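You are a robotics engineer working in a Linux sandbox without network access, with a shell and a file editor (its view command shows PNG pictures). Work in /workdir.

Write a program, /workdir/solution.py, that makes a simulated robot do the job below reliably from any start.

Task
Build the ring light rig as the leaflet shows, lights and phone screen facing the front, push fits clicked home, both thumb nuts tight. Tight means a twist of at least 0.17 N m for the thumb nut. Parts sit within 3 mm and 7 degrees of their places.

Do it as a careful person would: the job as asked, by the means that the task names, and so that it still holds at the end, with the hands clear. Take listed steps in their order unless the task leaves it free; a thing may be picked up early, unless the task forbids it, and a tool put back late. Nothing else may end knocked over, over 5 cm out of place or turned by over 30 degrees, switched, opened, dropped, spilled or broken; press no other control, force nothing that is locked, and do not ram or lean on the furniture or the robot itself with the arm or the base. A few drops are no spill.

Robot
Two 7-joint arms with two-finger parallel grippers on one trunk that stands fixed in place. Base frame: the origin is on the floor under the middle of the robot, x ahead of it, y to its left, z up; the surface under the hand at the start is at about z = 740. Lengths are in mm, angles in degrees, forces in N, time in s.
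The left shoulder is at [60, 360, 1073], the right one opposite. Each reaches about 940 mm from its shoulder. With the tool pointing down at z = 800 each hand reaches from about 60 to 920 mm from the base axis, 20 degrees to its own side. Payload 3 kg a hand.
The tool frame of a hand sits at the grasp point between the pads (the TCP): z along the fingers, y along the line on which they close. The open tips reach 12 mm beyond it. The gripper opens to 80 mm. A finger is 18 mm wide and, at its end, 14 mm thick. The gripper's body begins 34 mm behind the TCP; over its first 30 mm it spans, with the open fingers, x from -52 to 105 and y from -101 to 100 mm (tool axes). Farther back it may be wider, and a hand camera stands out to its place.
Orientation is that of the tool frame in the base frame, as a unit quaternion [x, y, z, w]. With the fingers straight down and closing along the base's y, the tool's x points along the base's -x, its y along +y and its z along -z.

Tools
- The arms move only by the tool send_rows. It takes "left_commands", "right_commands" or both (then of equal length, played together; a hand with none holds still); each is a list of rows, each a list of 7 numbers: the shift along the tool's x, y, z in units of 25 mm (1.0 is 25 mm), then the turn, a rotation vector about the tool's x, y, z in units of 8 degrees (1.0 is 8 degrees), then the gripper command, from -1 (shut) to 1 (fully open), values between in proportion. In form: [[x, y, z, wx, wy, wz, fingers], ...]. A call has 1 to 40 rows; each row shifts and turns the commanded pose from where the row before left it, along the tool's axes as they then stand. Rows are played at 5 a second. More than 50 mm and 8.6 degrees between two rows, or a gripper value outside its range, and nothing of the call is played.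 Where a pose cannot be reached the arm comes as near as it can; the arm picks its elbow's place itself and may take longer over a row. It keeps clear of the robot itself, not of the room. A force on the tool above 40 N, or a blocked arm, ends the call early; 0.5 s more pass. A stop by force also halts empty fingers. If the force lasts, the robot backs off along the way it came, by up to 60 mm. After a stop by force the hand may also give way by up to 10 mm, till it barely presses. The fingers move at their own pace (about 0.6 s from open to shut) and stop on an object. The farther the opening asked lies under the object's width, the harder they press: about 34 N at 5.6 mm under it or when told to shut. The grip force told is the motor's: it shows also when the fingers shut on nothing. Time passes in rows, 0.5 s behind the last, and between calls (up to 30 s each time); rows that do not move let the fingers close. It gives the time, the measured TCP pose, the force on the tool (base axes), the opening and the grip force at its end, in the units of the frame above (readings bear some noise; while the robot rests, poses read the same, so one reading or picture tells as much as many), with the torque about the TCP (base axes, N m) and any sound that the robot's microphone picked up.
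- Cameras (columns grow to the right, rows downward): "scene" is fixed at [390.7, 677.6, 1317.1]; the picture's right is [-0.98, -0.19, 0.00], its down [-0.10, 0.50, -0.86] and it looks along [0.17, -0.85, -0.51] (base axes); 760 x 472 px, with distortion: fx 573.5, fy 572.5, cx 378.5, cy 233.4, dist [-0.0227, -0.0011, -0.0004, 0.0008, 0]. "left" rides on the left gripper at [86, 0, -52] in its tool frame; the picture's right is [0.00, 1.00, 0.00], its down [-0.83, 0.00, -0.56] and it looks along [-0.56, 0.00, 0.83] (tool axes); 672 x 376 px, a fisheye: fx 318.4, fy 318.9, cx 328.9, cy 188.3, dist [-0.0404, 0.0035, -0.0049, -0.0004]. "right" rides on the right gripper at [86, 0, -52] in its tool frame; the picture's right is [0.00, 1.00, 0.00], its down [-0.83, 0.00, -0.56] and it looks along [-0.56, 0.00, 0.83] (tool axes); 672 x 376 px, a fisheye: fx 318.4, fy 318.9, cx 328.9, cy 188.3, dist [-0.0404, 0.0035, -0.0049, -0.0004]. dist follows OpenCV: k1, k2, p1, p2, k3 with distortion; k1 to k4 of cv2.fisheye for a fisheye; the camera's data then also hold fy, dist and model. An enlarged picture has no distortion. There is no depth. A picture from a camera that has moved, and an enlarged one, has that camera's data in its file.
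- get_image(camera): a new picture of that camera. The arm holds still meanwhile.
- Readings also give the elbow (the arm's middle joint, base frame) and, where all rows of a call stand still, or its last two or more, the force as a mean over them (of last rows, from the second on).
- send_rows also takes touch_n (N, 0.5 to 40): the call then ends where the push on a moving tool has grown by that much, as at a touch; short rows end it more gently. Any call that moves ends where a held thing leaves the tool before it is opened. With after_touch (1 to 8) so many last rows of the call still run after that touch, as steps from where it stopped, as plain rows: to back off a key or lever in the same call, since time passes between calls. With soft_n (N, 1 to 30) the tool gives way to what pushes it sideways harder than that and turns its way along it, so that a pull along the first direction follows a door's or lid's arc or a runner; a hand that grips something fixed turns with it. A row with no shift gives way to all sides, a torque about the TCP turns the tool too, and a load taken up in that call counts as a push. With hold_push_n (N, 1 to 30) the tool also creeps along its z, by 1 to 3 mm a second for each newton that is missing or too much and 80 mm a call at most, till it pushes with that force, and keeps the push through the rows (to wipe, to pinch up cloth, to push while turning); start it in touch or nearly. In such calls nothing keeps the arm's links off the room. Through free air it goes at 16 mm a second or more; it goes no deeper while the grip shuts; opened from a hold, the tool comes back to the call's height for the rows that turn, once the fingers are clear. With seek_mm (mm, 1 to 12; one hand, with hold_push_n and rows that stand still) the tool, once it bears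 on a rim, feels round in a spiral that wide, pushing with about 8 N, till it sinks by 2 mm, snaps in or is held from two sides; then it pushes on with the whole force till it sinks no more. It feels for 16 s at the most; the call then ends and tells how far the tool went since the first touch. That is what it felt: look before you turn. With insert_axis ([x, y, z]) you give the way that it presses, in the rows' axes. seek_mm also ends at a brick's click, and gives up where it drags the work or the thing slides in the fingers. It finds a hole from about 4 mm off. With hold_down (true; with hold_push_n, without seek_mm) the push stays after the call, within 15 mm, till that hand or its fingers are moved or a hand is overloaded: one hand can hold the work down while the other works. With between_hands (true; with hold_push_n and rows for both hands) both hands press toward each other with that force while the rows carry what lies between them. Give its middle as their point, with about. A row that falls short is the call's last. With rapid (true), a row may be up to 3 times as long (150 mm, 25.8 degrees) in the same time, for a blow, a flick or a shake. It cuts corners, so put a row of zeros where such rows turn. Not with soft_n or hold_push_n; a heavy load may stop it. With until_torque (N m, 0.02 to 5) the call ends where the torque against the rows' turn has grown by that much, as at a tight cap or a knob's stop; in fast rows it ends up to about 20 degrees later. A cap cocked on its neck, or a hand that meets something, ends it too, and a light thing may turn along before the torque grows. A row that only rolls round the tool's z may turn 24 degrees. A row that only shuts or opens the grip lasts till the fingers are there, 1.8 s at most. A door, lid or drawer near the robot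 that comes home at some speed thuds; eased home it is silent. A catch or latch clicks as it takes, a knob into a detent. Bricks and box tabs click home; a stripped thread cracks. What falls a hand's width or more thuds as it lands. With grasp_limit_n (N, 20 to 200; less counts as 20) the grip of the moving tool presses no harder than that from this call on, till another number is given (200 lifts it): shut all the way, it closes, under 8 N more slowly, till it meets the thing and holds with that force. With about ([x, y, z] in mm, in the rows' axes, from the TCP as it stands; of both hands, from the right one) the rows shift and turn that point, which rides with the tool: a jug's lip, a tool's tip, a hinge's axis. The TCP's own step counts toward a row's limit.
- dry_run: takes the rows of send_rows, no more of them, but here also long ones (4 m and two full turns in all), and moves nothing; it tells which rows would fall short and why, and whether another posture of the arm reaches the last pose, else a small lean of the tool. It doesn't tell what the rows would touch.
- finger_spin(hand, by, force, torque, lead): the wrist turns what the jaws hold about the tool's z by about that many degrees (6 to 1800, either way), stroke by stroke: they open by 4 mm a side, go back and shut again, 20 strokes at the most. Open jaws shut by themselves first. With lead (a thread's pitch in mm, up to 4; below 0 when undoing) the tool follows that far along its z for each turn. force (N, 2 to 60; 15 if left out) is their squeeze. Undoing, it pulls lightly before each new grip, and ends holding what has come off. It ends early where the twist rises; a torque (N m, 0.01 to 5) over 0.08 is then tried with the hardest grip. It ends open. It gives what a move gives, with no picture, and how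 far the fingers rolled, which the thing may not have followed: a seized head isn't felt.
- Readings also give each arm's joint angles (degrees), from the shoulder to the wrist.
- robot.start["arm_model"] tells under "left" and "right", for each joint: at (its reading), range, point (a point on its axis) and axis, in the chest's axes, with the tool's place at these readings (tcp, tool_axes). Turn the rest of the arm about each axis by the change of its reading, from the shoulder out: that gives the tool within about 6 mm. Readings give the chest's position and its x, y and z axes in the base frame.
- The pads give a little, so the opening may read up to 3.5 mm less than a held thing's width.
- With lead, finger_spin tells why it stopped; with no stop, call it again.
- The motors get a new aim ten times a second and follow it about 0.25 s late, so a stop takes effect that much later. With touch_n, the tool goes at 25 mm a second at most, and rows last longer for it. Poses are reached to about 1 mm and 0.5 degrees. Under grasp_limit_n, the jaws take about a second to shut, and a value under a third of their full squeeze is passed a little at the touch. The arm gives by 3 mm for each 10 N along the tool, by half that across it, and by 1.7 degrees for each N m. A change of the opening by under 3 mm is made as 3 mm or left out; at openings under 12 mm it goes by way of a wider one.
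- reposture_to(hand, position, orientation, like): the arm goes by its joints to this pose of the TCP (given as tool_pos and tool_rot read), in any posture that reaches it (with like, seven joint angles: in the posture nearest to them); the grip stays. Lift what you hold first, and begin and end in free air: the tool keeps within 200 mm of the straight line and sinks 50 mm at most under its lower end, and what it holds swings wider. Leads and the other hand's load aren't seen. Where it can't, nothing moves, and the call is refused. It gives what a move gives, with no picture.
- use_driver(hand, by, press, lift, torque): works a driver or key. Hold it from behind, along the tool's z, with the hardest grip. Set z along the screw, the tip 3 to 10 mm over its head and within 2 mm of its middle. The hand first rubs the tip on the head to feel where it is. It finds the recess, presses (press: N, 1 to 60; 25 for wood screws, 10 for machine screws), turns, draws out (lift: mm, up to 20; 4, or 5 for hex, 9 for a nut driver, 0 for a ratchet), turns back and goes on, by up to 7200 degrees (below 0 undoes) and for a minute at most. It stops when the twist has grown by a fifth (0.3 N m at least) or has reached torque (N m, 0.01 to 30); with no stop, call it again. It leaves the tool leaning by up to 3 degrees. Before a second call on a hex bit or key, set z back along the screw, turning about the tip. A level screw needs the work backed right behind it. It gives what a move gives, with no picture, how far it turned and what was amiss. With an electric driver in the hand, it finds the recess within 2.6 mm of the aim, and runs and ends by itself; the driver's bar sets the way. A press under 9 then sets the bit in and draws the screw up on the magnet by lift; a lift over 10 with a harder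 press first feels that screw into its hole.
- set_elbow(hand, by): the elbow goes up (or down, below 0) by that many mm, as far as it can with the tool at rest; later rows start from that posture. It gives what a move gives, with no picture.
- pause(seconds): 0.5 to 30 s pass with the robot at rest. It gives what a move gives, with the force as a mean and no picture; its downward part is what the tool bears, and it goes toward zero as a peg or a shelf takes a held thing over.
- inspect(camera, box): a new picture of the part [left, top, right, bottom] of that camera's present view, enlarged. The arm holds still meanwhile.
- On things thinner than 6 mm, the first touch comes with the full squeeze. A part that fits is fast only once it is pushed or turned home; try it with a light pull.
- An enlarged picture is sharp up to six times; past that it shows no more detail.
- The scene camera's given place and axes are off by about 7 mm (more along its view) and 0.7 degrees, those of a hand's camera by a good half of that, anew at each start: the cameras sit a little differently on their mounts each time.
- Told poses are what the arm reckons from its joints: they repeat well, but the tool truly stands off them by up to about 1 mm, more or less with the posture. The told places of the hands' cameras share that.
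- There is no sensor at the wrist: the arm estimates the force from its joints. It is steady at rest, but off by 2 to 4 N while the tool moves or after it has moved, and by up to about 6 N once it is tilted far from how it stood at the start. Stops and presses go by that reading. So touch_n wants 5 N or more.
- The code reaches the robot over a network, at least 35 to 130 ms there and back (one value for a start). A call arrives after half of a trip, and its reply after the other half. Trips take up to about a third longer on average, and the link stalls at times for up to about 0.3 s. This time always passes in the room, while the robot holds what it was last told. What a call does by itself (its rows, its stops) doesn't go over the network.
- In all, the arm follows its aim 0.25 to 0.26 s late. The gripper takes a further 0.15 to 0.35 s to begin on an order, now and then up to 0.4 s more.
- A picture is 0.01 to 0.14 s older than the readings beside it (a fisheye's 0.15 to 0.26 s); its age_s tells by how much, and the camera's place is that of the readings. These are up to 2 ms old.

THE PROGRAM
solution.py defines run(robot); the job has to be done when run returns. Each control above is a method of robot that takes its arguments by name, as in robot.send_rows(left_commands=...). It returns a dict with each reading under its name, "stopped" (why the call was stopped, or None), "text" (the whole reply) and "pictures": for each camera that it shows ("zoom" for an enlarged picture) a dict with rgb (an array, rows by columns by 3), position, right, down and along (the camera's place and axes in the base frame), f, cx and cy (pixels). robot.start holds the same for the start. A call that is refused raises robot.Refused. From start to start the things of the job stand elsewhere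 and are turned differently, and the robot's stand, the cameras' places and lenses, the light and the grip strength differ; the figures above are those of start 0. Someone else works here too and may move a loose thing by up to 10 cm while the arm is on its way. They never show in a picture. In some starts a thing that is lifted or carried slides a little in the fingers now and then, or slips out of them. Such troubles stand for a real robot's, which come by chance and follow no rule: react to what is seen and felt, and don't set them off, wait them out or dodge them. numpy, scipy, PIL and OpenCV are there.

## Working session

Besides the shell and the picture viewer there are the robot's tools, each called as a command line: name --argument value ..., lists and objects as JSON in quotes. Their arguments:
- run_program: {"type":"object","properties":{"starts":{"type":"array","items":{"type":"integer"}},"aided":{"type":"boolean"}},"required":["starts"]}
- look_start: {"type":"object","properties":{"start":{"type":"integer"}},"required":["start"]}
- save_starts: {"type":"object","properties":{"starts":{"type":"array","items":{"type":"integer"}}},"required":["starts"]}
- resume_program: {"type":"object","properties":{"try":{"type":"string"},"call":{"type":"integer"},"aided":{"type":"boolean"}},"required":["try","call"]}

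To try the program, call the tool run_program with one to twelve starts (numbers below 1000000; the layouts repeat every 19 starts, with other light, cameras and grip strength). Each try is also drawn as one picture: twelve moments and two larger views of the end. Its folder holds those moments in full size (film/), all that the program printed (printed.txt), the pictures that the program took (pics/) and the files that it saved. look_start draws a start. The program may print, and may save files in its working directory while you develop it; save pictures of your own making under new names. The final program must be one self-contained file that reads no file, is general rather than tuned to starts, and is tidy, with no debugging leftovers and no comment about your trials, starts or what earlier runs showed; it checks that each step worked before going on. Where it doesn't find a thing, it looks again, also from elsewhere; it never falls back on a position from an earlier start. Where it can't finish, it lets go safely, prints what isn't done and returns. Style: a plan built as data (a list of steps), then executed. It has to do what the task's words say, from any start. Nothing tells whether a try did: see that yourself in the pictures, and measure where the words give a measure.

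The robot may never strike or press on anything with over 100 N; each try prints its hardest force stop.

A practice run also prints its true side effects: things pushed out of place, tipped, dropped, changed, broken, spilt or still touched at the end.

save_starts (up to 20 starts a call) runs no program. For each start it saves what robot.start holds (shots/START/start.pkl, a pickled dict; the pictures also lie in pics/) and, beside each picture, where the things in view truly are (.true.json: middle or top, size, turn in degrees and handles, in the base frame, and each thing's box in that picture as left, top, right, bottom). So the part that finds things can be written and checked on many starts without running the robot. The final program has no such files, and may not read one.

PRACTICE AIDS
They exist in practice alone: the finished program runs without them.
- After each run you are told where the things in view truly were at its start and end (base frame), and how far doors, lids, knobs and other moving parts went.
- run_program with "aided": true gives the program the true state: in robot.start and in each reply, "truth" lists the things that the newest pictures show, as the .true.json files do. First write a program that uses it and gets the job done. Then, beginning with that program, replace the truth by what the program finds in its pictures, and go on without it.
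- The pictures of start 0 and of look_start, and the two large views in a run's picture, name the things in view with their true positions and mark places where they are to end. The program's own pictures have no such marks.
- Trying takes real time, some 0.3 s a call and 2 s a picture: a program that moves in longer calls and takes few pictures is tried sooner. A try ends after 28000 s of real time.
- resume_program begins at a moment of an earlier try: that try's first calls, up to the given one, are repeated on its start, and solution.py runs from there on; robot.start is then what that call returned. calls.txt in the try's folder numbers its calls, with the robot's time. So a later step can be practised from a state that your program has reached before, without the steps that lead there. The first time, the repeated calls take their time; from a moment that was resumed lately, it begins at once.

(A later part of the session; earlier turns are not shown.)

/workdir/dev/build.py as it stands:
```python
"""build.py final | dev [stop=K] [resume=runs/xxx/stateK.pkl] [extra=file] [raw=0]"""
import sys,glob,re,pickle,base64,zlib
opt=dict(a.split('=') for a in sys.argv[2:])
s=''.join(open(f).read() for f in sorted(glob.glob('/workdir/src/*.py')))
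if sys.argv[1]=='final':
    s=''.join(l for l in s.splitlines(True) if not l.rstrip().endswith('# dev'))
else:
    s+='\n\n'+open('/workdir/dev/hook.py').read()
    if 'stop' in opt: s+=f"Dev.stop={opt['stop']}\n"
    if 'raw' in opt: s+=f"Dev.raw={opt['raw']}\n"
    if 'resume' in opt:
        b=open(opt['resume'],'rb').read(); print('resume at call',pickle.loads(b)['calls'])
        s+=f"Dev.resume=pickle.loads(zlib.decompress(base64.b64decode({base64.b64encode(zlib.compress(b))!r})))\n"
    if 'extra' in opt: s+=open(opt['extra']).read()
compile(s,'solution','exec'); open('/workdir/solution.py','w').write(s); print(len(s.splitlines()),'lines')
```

```bash
cd /workdir && python3 dev/build.py dev && wc -l src/*.py solution.py && cat src/70_skills.py src/80_plan.py
```

```text
2157 lines
    27 src/00_header.py
   219 src/10_geometry.py
   178 src/20_parts.py
   174 src/30_views.py
   218 src/35_finding.py
   160 src/40_kinematics.py
   180 src/50_cell.py
   315 src/60_planning.py
   201 src/65_looking.py
   334 src/70_skills.py
    69 src/80_plan.py
  2157 solution.py
  4232 total
# ---------------------------------------------------------------------------------------------
# Fetching and laying down
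# ---------------------------------------------------------------------------------------------

TOUCH, PUSH = 8.0, 31.0


def close_in(arm, thing, grasp, width):
    """Moves the open fingers around a thing and shuts them; draws back if that fails."""
    goal, hover = thing.pose @ grasp, arm.tool
    arm.move(goal @ shift(z=-40), goal, touch_n=TOUCH)
    try:
        if apart(arm.tool, goal)[0] > 3:
            raise Trouble(f"the fingers met something on the way to the {thing.name}")
        arm.take(thing, grasp, width)
    except Trouble:
        arm.move(hover)
        raise


def pick(cell, task):
    """Lifts a task's thing by a grasp from which it can get to its goal; gives the arm that holds it."""
    thing = task.thing
    for _ in range(5):
        cost, arm, hold = route(cell, task)
        if arm is None:
            raise Trouble(f"no hand can get at the {thing.name}")
        trace(f"route {arm.side} {cost:.1f} grasp {hold.grasp[:3, 3].round()} {hold.grasp[:3, 2].round(1)} w{hold.width}")  # dev
        thing.pose = hold.place
        travel(arm, hold.place @ hold.grasp @ shift(z=-PICKING.back), hold.q)
        arm.grip(hold.width + PICKING.spare)
        if not locate(arm, thing):
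            continue
        try:
            close_in(arm, thing, hold.grasp, hold.width)
        except Trouble as trouble:
            print(trouble)
            if locate(arm, thing):
                thing.bad_grasps.append(thing.pose @ hold.grasp)
            continue
        arm.glide(shift(z=PICKING.rise) @ arm.tool, step=10)
        return arm
    raise Trouble(f"the {thing.name} could not be picked up")


def hand_over(giver, task):
    """Passes the load to the other hand, in a grasp by which that can put it at its goal, if there is a way to."""
    taker, thing, cell = giver.other, giver.load, giver.cell
    wanted = best_per_grasp(puts(taker, task, thing.kind.grasps))
    meeting = thing.kind.light and exchange(giver, thing, giver.grasp, giver.held_width, wanted)
    if meeting:
        travel(giver, meeting.at @ giver.grasp, meeting.giver_q)
        travel(taker, thing.pose @ meeting.grasp @ shift(z=-70), meeting.taker_q)
        taker.grip(meeting.width + 14)
        views = both_look(cell, around(thing))
        results = [fit([guess], views, cell.shapes([thing])) for guess in [in_fingers(giver, 4), *slides(giver, views)]]
        (thing.pose,), _, _ = max(results, key=lambda result: result.support[0])
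        trace_look(cell, views, [thing], [thing.pose], f"handover {[r.support.round(2) for r in results]}")  # dev
        before, giver.grasp = giver.grasp, inverse(thing.pose) @ giver.tool
        if max(apart(before, giver.grasp)) > 5:
            raise Trouble(f"the {thing.name} has slid in the fingers")
        close_in(taker, thing, meeting.grasp, meeting.width)
        let_go(giver, Sweep(10, 0, 70))


def bring(cell, task):
    """Gets a task's thing above its goal, into a hand that can put it there; gives that arm and the exact goal."""
    for _ in range(3):
        arm = cell.holder(task.thing) or pick(cell, task)
        if not len(puts(arm, task).cost):
            hand_over(arm, task)
            arm = cell.holder(task.thing)
        ends = puts(arm, task)
        if len(ends.cost):
            best = np.argmin(ends.cost + np.linalg.norm(ends.q - arm.joints, axis=1) / 200)
            travel(arm, shift(z=task.sweep.rise) @ ends.place[best] @ arm.grasp, ends.q[best])
            return arm, ends.place[best]
        put_aside(arm, task)
    raise Trouble(f"no hand can get the {task.thing.name} to its place")


def let_go(arm, sweep):
    arm.release(arm.held_width + sweep.spare + (8 if arm.load.kind.soft else 2))
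    arm.glide(arm.tool @ shift(z=-sweep.back), step=12)


def lay_down(arm, place):
    """Lowers the load from just above a place on the table until it stands, and lets go."""
    thing = arm.load
    if not arm.move(shift(z=10) @ place @ arm.grasp, step=8, touch_n=TOUCH):
        arm.move(shift(z=-10) @ place @ arm.grasp, step=1.5, touch_n=TOUCH)
    thing.pose = levelled(thing.pose, place, thing.kind.shape.middle)
    let_go(arm, LAYING)
    locate(arm, thing)


def put_aside(arm, task=None):
    """Lays the load on a free spot of the table; with a task, so that it can best be taken anew for that."""
    thing, cell, choices = arm.load, arm.cell, []
    rests = [rest for rest in thing.kind.rests if apply(rest, thing.kind.shape.points)[:, 2].min() < 1]
    held = thing.pose
    for rest, yaw in itertools.product(rests, range(0, 360, 45)):
        turned = turn(Z, yaw) @ rest
        twins = (turned @ thing.kind.symmetry @ arm.grasp)[:, 2]
        if np.any((twins[:, 2] < -0.2) & (np.abs(twins[:, 1]) < 0.3)) and (task or not choices):
            spots = free_spots(cell, thing, turned[None], (cell.table[0, 0] + 150, 0.4 * arm.model.shoulder[1]))[:200:8]
            ends = holds(arm, thing, (spots[:, None] @ thing.kind.symmetry).reshape(-1, 4, 4), present_grasp(arm), LAYING)
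            if len(ends.cost):
                thing.pose = ends.place[0]
                choices.append((ends.cost[0] + (route(cell, task).cost if task else 0), pick_out(ends, 0)))
                thing.pose = held
    if not choices:
        raise Trouble(f"there is no place to lay the {thing.name} down")
    end = min(choices, key=lambda choice: choice[0])[1]
    travel(arm, shift(z=LAYING.rise) @ end.place @ arm.grasp, end.q)
    lay_down(arm, end.place)


# ---------------------------------------------------------------------------------------------
# Building
# ---------------------------------------------------------------------------------------------

PITCH, THREAD, STROKE, TIGHT = 1.0, 6.0, 80, 0.25
SPINNING = Sweep(spare=16, rise=0, back=60, rolls=tuple(np.linspace(-STROKE / 2, STROKE / 2, 5)))
PRESSING = Sweep(spare=0, rise=40, back=0)
FROM_ABOVE = turn(X, 180)


def task_of(cell, step):
    return Task(cell.things[step.part], cell.things[step.host].pose @ shift(*step.seat), Sweep(10, step.depth + 30, 60))


def building_cost(cell, place, limit):
    """The cost of all later steps, were the base to stand at this place."""
    poses, total = {thing: thing.pose for thing in cell.things.values()}, 0.0
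    cell.things["base"].pose = place
    for step in PLAN:
        if step.host and total < limit:
            task = task_of(cell, step)
            total += min(route(cell, task).cost, 100) ** 1.5
            task.thing.pose = task.goal
            if step.skill is screw_on and not spinning_holds(cell, task.thing):
                total += 1000
    for thing, T in poses.items():
        thing.pose = T
    return total


def stand(cell, step):
    """Stands the base where all parts can be brought to it, with its front toward the robot."""
    base, tried = cell.things[step.part], []
    turned = np.array([turn(Z, yaw - 90) for yaw in (0, -15, 15, -30, 30)])
    best, least = None, np.inf
    for place in [base.pose, *free_spots(cell, base, turned, (cell.table[0, 0] + 200, -130))]:
        if len(tried) < 14 and not any(apart(place, other)[0] + 2 * apart(place, other)[1] < 65 for other in tried):
            cost = ((place[1, 3] + 120) / 80) ** 2 + (angle_between(place[:3, 1], X) / 30) ** 2 + 5 * bool(tried)
            cost += building_cost(cell, place, least - cost)
            trace(f"base at {to_twist(place)[[0, 1, 5]].round()}: {cost:.1f}")  # dev
            if cost < least and (not tried or route(cell, Task(base, place, LAYING)).cost < LAYING_ANEW):
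                best, least = place, cost
            tried.append(place)
    if best is not base.pose or cell.holder(base):
        lay_down(*bring(cell, Task(base, best, LAYING)))
    base.mounted = True


def offset(part, seat):
    """The twist by which a part is off a seat."""
    twist = to_twist(inverse(part.kind.twin(seat, part.pose)) @ part.pose)
    return twist * (1, 1, 1, 1, 1, not part.kind.round)


def steer(arm, goal):
    """Moves to a goal nearby, and once more if the readings at rest show the tool beside it."""
    for _ in range(2):
        stopped = arm.move(goal, step=8, swing=3, touch_n=TOUCH)
        arm.cell.rest()
        if stopped or np.linalg.norm((arm.tool - goal)[:2, 3]) < 0.5:
            break


def line_up(arm, step):
    """Measures and steers until the load hangs right over its peg, stud or socket; gives its seat as it is now."""
    part, host, planned = arm.load, arm.cell.things[step.host], arm.grasp
    for gap, reach in ((6, 7), (2.5, 4), (2.5, 3), (2.5, 3)):
        focus = apply(host.pose, np.add(step.seat, (0, 0, step.depth)))
        seat = part.kind.twin(measure(arm, host, focus, reach) @ shift(*step.seat), part.pose)
        off = offset(part, seat)
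        trace(f"{part.name} off {off.round(1)}")  # dev
        if max(apart(planned, arm.grasp)) > 4 and not len(puts(arm, task_of(arm.cell, step)).cost):
            raise Trouble(f"the {part.name} has slid too far in the fingers")
        steer(arm, seat @ shift(z=step.depth + gap) @ arm.grasp)
        if gap < 6 and np.linalg.norm(off[:2]) < 1.2 and np.linalg.norm(off[3:]) < 2:
            break
    return seat


def insert(cell, step, forces, short=0.0):
    """Fetches a part and lowers it onto its host, with each of these forces in turn while it stays more than
    `short` above its seat. If it only meets the rim, it is lifted and lined up anew."""
    task, host = task_of(cell, step), cell.things[step.host]
    arm, place = bring(cell, task)
    part, clicks = arm.load, cell.clicks
    watch(arm.other, apply(place, (0, 0, step.depth)), [part, host], sweep_poses(place @ arm.grasp, task.sweep))
    for _ in range(3):
        seat = line_up(arm, step)
        for force in forces:
            arm.move(seat @ shift(z=-6 - force) @ arm.grasp, step=1.5 if force == TOUCH else 1.0, touch_n=force)
            height = offset(part, seat)[2]
            trace(f"lowered {offset(part, seat).round(1)}")  # dev
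            entered = height < step.depth - 5
            if height < short + 1.5 or cell.clicks > clicks or force > TOUCH and not entered:
                break
        if entered:
            let_go(arm, task.sweep)
            part.mounted, part.clicked = True, cell.clicks > clicks
            part.rocks = host.rocks or part is cell.things["cross bar"]
            return
        arm.glide(seat @ shift(z=step.depth + 8) @ arm.grasp, step=8)
    raise Trouble(f"the {part.name} does not go onto the {host.name}")


def height_on_host(cell, step):
    """Measures how far a part stands above its seat. If it does not stand there at all, it counts as loose."""
    part, host = cell.things[step.part], cell.things[step.host]
    part.pose = part.kind.twin(host.pose @ shift(*step.seat), part.pose)
    views = both_look(cell, around(part, 18))
    guesses = [Guess(part.kind.shape, part.pose @ shift(z=z), part.pose, np.array([2, 2, 4, 2, 2, 3.0])) for z in range(0, step.depth, 5)]
    result = fit_on_rig(cell, views, part, guesses, host, 5)
    seat = result.poses[1] @ shift(*step.seat)
    part.pose = result.poses[0]
    off = offset(part, seat)
    trace(f"{part.name} sits {off.round(1)}")  # dev
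    if result.support[0] < SUPPORT:
        part.mounted, part.pose = False, None
        raise Trouble(f"the {part.name} is not on the {host.name}")
    if np.linalg.norm(off[:2]) > 3 or np.linalg.norm(off[3:]) > 7:
        part.mounted = False
        raise Trouble(f"the {part.name} sits askew")
    part.pose = host.pose @ shift(*step.seat) @ from_twist(off * (0, 0, off[2] > 1.5, 0, 0, 0))
    return off[2], result.poses[0]


def best_holds(cell, part, grasps, sweep):
    """For each arm that can get at a mounted part with one of these tool poses: the cost, the arm and its hold."""
    best = []
    for arm in cell.arms:
        found = holds(arm, part, part.pose @ part.kind.symmetry, grasps, sweep)
        cost = found.cost + np.linalg.norm(found.q - arm.joints, axis=1) / 100
        best += [Route(cost.min(), arm, pick_out(found, cost.argmin()))] if len(cost) else []
    return sorted(best, key=lambda option: option.cost)


def spinning_holds(cell, nut):
    return best_holds(cell, nut, Grasps((shift(z=20) @ FROM_ABOVE)[None], np.array([25.0]), np.zeros(1)), SPINNING)


def hover_over(cell, step, options, sweep):
    """Takes one hand over a mounted part and the other one to where it can watch; gives the first and its hold."""
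    if not options:
        raise Trouble(f"no hand can get at the {step.part}")
    (_, arm, hold), part = options[0], cell.things[step.part]
    tool = hold.place @ hold.grasp
    travel(arm, shift(z=sweep.rise) @ tool @ shift(z=-sweep.back), hold.q)
    arm.grip(hold.width + sweep.spare)
    watch(arm.other, part.pose[:3, 3], [part, cell.things[step.host]], sweep_poses(tool, sweep))
    return arm, hold


def press(cell, step, force):
    """Presses a part down with the tips of the shut fingers."""
    part, clicks = cell.things[step.part], cell.clicks
    tools = np.array([shift(z=part.kind.shape.high[2]) @ turn(Z, yaw) @ turn(Y, lean) @ FROM_ABOVE @ shift(z=-12)
                      for yaw in range(0, 360, 30) for lean in (-30, -15, 0, 15, 30)])
    grasps = Grasps(tools, np.zeros(len(tools)), np.zeros(len(tools)))
    arm, hold = hover_over(cell, step, best_holds(cell, part, grasps, PRESSING), PRESSING)
    tool, hover = hold.place @ hold.grasp, arm.tool
    arm.move(shift(z=8) @ tool, step=8, touch_n=TOUCH)
    arm.move(shift(z=-32) @ tool, step=1.0, touch_n=force)
    arm.glide(hover, step=8)
    arm.grip(60)
    part.clicked |= cell.clicks > clicks


def set_on(cell, step):
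    """A part that only has to be put on; it is pressed lightly if it stays too high."""
    if not cell.things[step.part].mounted:
        insert(cell, step, (TOUCH, 14))
    if height_on_host(cell, step)[0] > 1.5:
        press(cell, step, 12)
        if height_on_host(cell, step)[0] > 1.5:
            cell.things[step.part].mounted = False
            raise Trouble(f"the {step.part} does not go all the way down")


def push_on(cell, step):
    """A push fit: it has to click."""
    part = cell.things[step.part]
    if not part.mounted:
        insert(cell, step, (TOUCH, 16, PUSH), short=-np.inf)
    for force in (PUSH, PUSH + 6, None):
        if height_on_host(cell, step)[0] < 2 and part.clicked:
            return
        if force:
            press(cell, step, force)
    print(f"the {part.name} has not clicked home")  # dev
    return  # dev
    raise Trouble(f"the {part.name} has not clicked home")


def screw_on(cell, step):
    """A thumb nut: it is set on its stud, then spun down stroke by stroke until it is tight."""
    nut = cell.things[step.part]
    if not nut.mounted:
        insert(cell, step, (TOUCH, 14), short=THREAD)
    nut.pose = cell.things[step.host].pose @ shift(*step.seat)
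    arm, hold = hover_over(cell, step, spinning_holds(cell, nut), SPINNING)
    height, seen = height_on_host(cell, step)
    first = pose(apply(seen, hold.grasp[:3, 3]), (hold.place @ hold.grasp)[:3, :3]) @ turn(Z, -STROKE / 2)
    hover, tight = arm.tool, False
    steer(arm, first @ shift(z=-25))
    steer(arm, first)
    for k in range(int((THREAD + 3) / PITCH * 360 / STROKE)):
        arm.move(first @ shift(z=min(k * STROKE / 360 * PITCH, height)), swing=23)
        stopped = cell.call("finger_spin", hand=arm.side, by=STROKE, lead=PITCH, torque=TIGHT)["stopped"]
        if stopped:
            tight = "torque asked" in stopped
            break
    arm.grip(arm.opening)
    arm.glide(arm.tool @ shift(z=-25), hover, step=12)
    if height_on_host(cell, step)[0] > 1.5 or not tight:
        raise Trouble(f"the {nut.name} is not tight yet")


# ---------------------------------------------------------------------------------------------
# The plan
# ---------------------------------------------------------------------------------------------

# All things, in the order in which they are searched for.
THINGS = [("base", base), ("leaflet", leaflet), ("ring light", ring_light), ("cross bar", bar), ("phone", phone),
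          ("microphone holder", holder), ("phone cradle", cradle), ("fill light", fill_light),
          ("microphone", microphone), ("foam windshield", foam), ("first thumb nut", thumb_nut),
          ("second thumb nut", thumb_nut), ("column", column), ("phone rest", phone_rest)]

# A part goes on its host, at `seat` in the host's frame, coming straight down over the last `depth` mm.
Step = namedtuple("Step", "skill part host seat depth", defaults=[None, None, None])
PLAN = [
    Step(explore, "table"),
    Step(stand, "base"),
    Step(push_on, "column", "base", (0, 10, 20), 22),
    Step(set_on, "cross bar", "column", (0, 0, 90), 34),
    Step(set_on, "microphone holder", "cross bar", (-70, 0, 12), 19),
    Step(set_on, "fill light", "cross bar", (70, 0, 12), 19),
    Step(screw_on, "first thumb nut", "cross bar", (-70, 0, 18), 13),
    Step(screw_on, "second thumb nut", "cross bar", (70, 0, 18), 13),
    Step(push_on, "microphone", "microphone holder", (-56, 0, 6), 26),
    Step(push_on, "foam windshield", "microphone", (0, 0, 40), 31),
    Step(push_on, "ring light", "column", (0, 0, 102), 22),
    Step(push_on, "phone cradle", "cross bar", (0, -52, 12), 18),
    Step(set_on, "phone", "phone cradle", (0, 0, 27), 27),
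]
TRIES = 3


def carry_out(cell, step):
    """Tries a step until it has worked; tells whether it has."""
    for _ in range(TRIES):
        try:
            if cell.missing() and not cell.unexplored:
                look_around(cell)
            step.skill(cell, step)
            return True
        except Trouble as trouble:
            print(f"{step.part}: {trouble}")
    return False


def finish(cell):
    """Lays down what the hands still hold, and takes them clear."""
    for arm in cell.arms:
        try:
            if arm.load:
                put_aside(arm)
        except Trouble as trouble:
            print(trouble)
    for arm in 2 * cell.arms:
        try:
            park(arm)
        except Trouble as trouble:
            print(trouble)


def run(robot):
    cell = Cell(robot, {name: Thing(name, kind()) for name, kind in THINGS})
    todo = list(PLAN)
    while todo and trace_step(cell, todo[0]): todo.pop(0)  # dev
    while todo and carry_out(cell, todo[0]):
        todo.pop(0)
        if todo and trace_step(cell, todo[0]): return  # dev
    finish(cell)
    print("Not done: " + ", ".join(step.part for step in todo) if todo else "The rig is built.")
```

run_program --starts '[1]' --aided true

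```text
start 1: the program ran to its end; ended at 1382 s after 510 calls; force stops 0; side effects: rl shield is still touched; picture: runs/016_start1/film.png
truly, at the start (base frame, mm): weighted base middle [706.0, -244.0, 761.0], turned 64.0 degrees; cross bar middle [702.0, -45.0, 756.0], turned 177.0 degrees; microphone holder middle [451.0, -159.0, 756.0], turned -106.0 degrees; fill light middle [499.0, 124.0, 766.0], turned -102.0 degrees; pink phone middle [676.0, -448.0, 823.0], turned -61.0 degrees; square column middle [573.0, -419.0, 802.0], turned -123.0 degrees; thumb nut middle [552.0, -213.0, 748.0], turned 33.0 degrees; thumb nut middle [555.0, -323.0, 748.0], turned -131.0 degrees; microphone middle [473.0, 12.0, 751.0], turned 21.0 degrees; foam windshield middle [769.0, 124.0, 758.0], turned -164.0 degrees; ring light middle [741.0, -602.0, 752.0], turned -90.0 degrees; phone cradle middle [515.0, -550.0, 753.0], turned -62.0 degrees; phone rest middle [676.0, -448.0, 755.0], turned -61.0 degrees
truly, at the end (base frame, mm): weighted base middle [730.0, -221.0, 761.0], turned -105.0 degrees; cross bar middle [717.0, -217.0, 866.0], turned -105.0 degrees; microphone holder middle [765.0, -127.0, 878.0], turned -105.0 degrees; fill light middle [714.0, -324.0, 888.0], turned -105.0 degrees; pink phone middle [676.0, -448.0, 823.0], turned -61.0 degrees; square column middle [740.0, -223.0, 822.0], turned -105.0 degrees; thumb nut middle [758.0, -156.0, 876.0], turned 50.0 degrees; thumb nut middle [722.0, -291.0, 876.0], turned 140.0 degrees; microphone middle [771.0, -103.0, 904.0], turned 136.0 degrees; foam windshield middle [387.0, 467.0, 1115.0], turned -91.0 degrees; ring light middle [741.0, -602.0, 752.0], turned -90.0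 degrees; phone cradle middle [515.0, -550.0, 753.0], turned -62.0 degrees
the fingers shut to 28 mm on the foam windshield, not to 37
the fingers shut to 28 mm on the foam windshield, not to 37
the fingers shut to 29 mm on the foam windshield, not to 37
the fingers shut to 28 mm on the foam windshield, not to 37
the fingers shut to 28 mm on the foam windshield, not to 37
foam windshield: the foam windshield could not be picked up
foam windshield: the foam windshield slipped out of the fingers
A look is left out: the right arm was stopped: stopped (left hand): the held thing left the tool; the commanded pose is now the measured one
foam windshield: no hand can get at the foam windshield
Not done: foam windshield, ring light, phone cradle, phone
```

```bash
cd /workdir && cat dev/tr.sh; wc -l runs/016_start1/trace.txt; dev/tr.sh runs/016_start1 'column' 'ZZZZ' 170 | grep -v '^ *$' | cut -c1-170 | head -330
```

```text
#!/bin/bash
# tr.sh run from-pattern to-pattern [width]
grep -v -E "repost[^S]*$" /workdir/runs/$1/trace.txt | sed -E "s/\(z \[[^)]*\]( yaw [-0-9.]+ tilt [0-9]+)\)/\1/g; s/\{'touch_n': ([0-9.]+)\}/T\1/; s/ +/ /g; s/, / /g; s/send_r //; s/ \((left|right) hand\)//; s/vs truth/vs/g; s/ t[0-9]+\]/]/" | awk -v a="$2" -v b="$3" '$0~a{p=1} b!=""&&$0~b{p=0} p' | cut -c1-${4:-200}
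480 runs/016_start1/trace.txtgrep: /workdir/runs/runs/016_start1/trace.txt: No such file or directory
```

View /workdir/runs/016_start1/film.png

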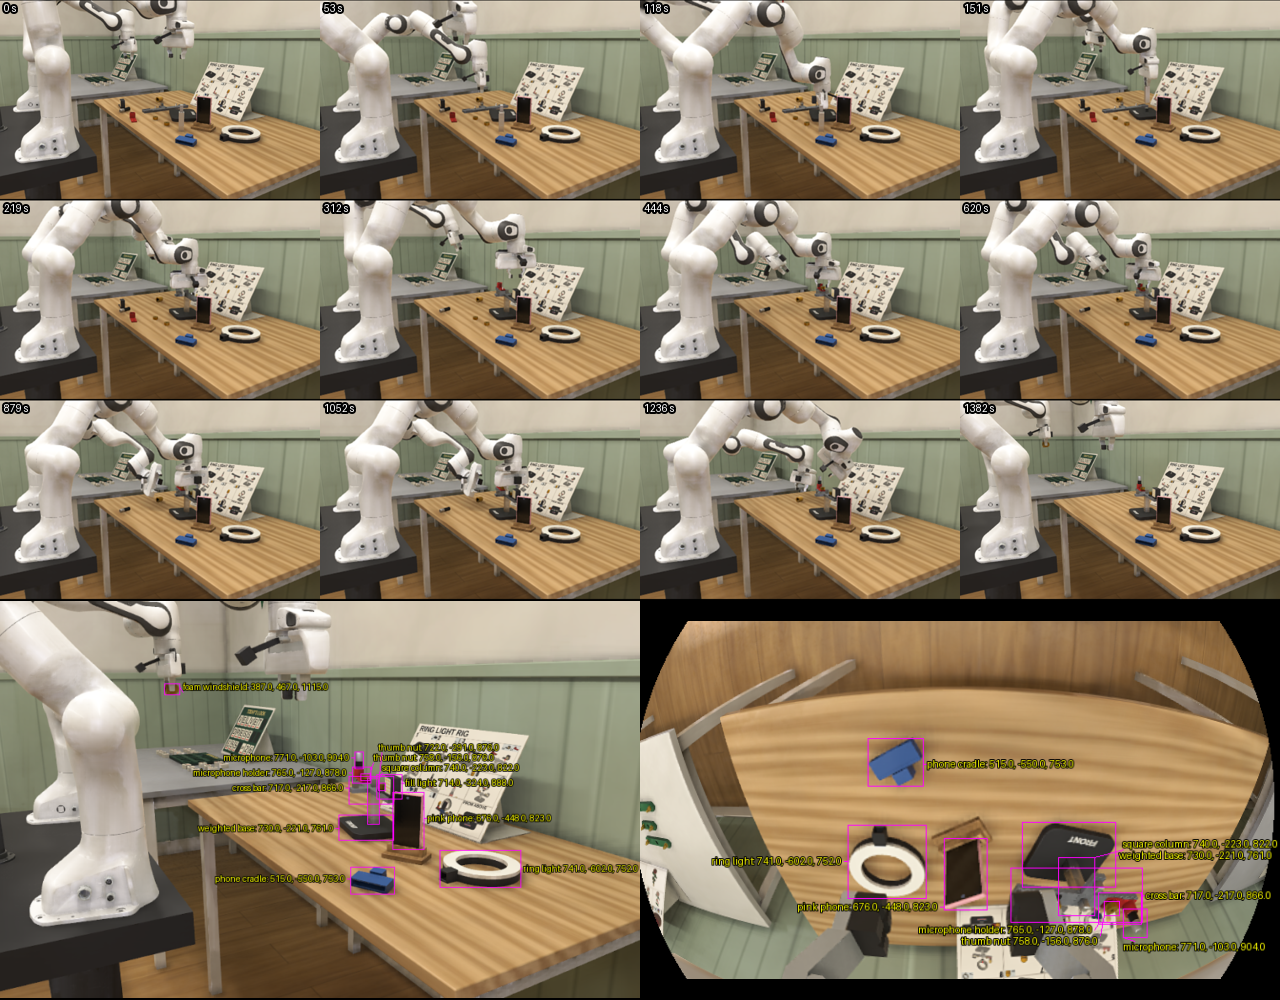

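```bash
cd /workdir && dev/tr.sh 016_start1 'STEP' '' 150 | grep -v 'finger_spin\|finger' | awk 'NR<=175' | cut -c1-150
```

```text
(no output)
```

```bash
cd /workdir && cat src/50_cell.py
```

```text
# ---------------------------------------------------------------------------------------------
# The robot, and what it believes about the room
# ---------------------------------------------------------------------------------------------

class Thing:
    """A thing in the room. Its pose is None for as long as it is not known. Once mounted it is part of the rig,
    and rocks if it rides on the cross bar."""

    def __init__(self, name, kind):
        self.name, self.kind, self.pose = name, kind, None
        self.mounted = self.rocks = self.clicked = False
        self.bad_grasps = []


class Arm:
    """One arm with its hand and camera. While it holds a load, `grasp` is the tool's pose in the load's frame."""

    def __init__(self, cell, side):
        self.cell, self.side, self.model = cell, side, Kinematics(cell.reading, side)
        self.mount, self.wood = np.eye(4), None
        self.wide = View(cell.reading["pictures"][side], side, self.mount, None, np.zeros(3))
        self.opening, self.load, self.grasp, self.held_width = 80.0, None, None, 0.0

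    def read(self, name):
        return np.array(self.cell.reading[f"{self.side}_{name}"], float)

    @property
    def other(self):
        return self.cell.arms[1 - SIDES.index(self.side)]

    @property
    def tool(self):
        return pose(self.read("tool_pos"), Rotation.from_quat(self.read("tool_rot")).as_matrix())

    @property
    def joints(self):
        return self.read("joint angles")

    @property
    def width(self):
        return float(self.read("grip_width"))

    def balls(self, q=None, tools=None):
        """The balls of arm and hand in these postures, or in the present one."""
        if q is None:
            centres, radii = self.balls(self.joints[None], self.tool)
            return centres[0], radii
        return joined(self.model.balls(q), hand_balls(self.model.forward(q) if tools is None else tools, self.width))

    def rows(self, goals, step, swing):
        """Rows that take the tool along straight lines through these poses."""
        rows, now = [], self.tool
        for goal in goals:
            twist = to_twist(inverse(now) @ goal)
            count = int(np.ceil(max(np.linalg.norm(twist[:3]) / step, np.linalg.norm(twist[3:]) / swing, 0.1)))
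            for k in range(count):
                along = twist[:3] @ turn(twist[3:] * k / count)[:3, :3]
                rows.append([*along / count / 25, *twist[3:] / count / 8, self.opening / 40 - 1])
            now = goal
        return np.array(rows).tolist()

    def move(self, *goals, step=25.0, swing=6.0, **options):
        """Moves through these poses; tells whether it was stopped on the way."""
        rows = self.rows(goals, step, swing)
        for first in range(0, len(rows), 40):
            if self.cell.call("send_rows", **{f"{self.side}_commands": rows[first:first + 40]}, **options)["stopped"]:
                return True
        return False

    def glide(self, *goals, step=25.0):
        """Moves through poses that should be in free air."""
        if self.move(*goals, step=step):
            raise Trouble(f"the {self.side} arm was stopped: {self.cell.reading['stopped']}")

    def reposture(self, goal, q):
        if self.cell.call("reposture_to", hand=self.side, position=goal[:3, 3].tolist(), like=q.tolist(),
                          orientation=Rotation.from_matrix(goal[:3, :3]).as_quat().tolist())["stopped"]:
            raise Trouble(f"the {self.side} arm was stopped: {self.cell.reading['stopped']}")

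    def grip(self, opening):
        self.opening = float(np.clip(opening, 0, 80))
        self.move(self.tool)

    def feels(self, width, under):
        """Whether the fingers press on something that is this wide, or narrower by no more than `under`."""
        return self.read("finger_force") > 3 and width - under < self.width < width + 3

    def take(self, thing, grasp, width):
        """Shuts the fingers on a thing that is this wide between them; on a soft one only a little."""
        self.grip(width - 9 if thing.kind.soft else 0)
        if not self.feels(width, 10 if thing.kind.soft else 5):
            missed = self.width
            self.grip(width + 16)
            raise Trouble(f"the fingers shut to {missed:.0f} mm on the {thing.name}, not to {width:.0f}")
        self.load, self.grasp, self.held_width = thing, grasp, self.width

    def release(self, opening):
        self.load = None
        self.grip(opening)

    def look(self, points=None):
        """A picture of the hand's camera: the whole view, or enlarged around these points."""
        self.cell.rest()
        if points is None:
            return self.view(self.cell.robot.get_image(camera=self.side)["pictures"][self.side])
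        pixels = self.wide.pixels(apply(inverse(self.tool @ CAMERA @ self.mount), points))
        low, high = np.clip(pixels.min(0), 0, self.wide.size), np.clip(pixels.max(0), 0, self.wide.size)
        half = np.clip(np.max(high - low) / 2 + 8, 56, 180)
        middle = np.clip((low + high) / 2, half, self.wide.size - half)
        box = np.r_[middle - half, middle + half].round().astype(int).tolist()
        return self.view(self.cell.robot.inspect(camera=self.side, box=box)["pictures"]["zoom"])

    def view(self, picture):
        return View(picture, self.side, self.mount, joined(self.balls(), self.other.balls()), self.wood)


class Cell:
    """The robot at its table."""

    def __init__(self, robot, things):
        self.robot, self.reading, self.things = robot, robot.start, things
        self.moving, self.clicks = False, 0
        self.arms = [Arm(self, side) for side in SIDES]
        self.table = np.array([(300.0, -950.0), (1000.0, 550.0)])
        self.unexplored = [(Shape([box((300, 1000), (-950, 550), (TABLE, 910), "wood"),
                                   box((760, 1000), (-600, 300), (TABLE, 1010), "wood")], step=100), np.eye(4))]

    def call(self, control, **arguments):
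        """Calls the robot and keeps track of what its hands hold."""
        try:
            self.reading, self.moving = getattr(self.robot, control)(**arguments), control != "pause"
        except self.robot.Refused as refusal:
            raise Trouble(f"the robot refused: {refusal}") from None
        trace_call(self, control, arguments)  # dev
        self.clicks += "snap" in str(self.reading.get("heard"))
        for arm in self.arms:
            load = arm.load
            if load and not arm.feels(arm.held_width + 10, 10 + max(4, 0.4 * arm.held_width)):
                arm.load = load.pose = None
                raise Trouble(f"the {load.name} slipped out of the fingers")
            if load:
                load.pose = arm.tool @ inverse(arm.grasp)
        return self.reading

    def rest(self):
        if self.moving:
            self.call("pause", seconds=0.5)

    def placed(self, skip=()):
        return [thing for thing in self.things.values() if thing.pose is not None and thing not in skip]

    def rig(self, skip=()):
        return [thing for thing in self.placed(skip) if thing.mounted]

    def missing(self):
        return [thing for thing in self.things.values() if thing.pose is None and thing.name != "phone rest"]

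    def holder(self, thing):
        return next((arm for arm in self.arms if arm.load is thing), None)

    def shapes(self, skip=()):
        return [(thing.kind.hull, thing.pose) for thing in self.placed(skip)]

    def obstacles(self, skip=()):
        return self.shapes(skip) + self.unexplored

    def room(self, centres, radii, skip=(), enough=15):
        """For each set of balls its distance from the things and from the wall behind the table."""
        wall = np.min(self.table[1, 0] - centres[..., 0] - radii, 1)
        return np.minimum(wall, clearance(centres, radii, self.obstacles(skip), enough))


def above_table(centres, radii):
    return np.min(centres[..., 2] - radii, 1) - TABLE


def before_robot(centres, radii):
    return np.min(centres[..., 0] - radii, 1) - 170
```

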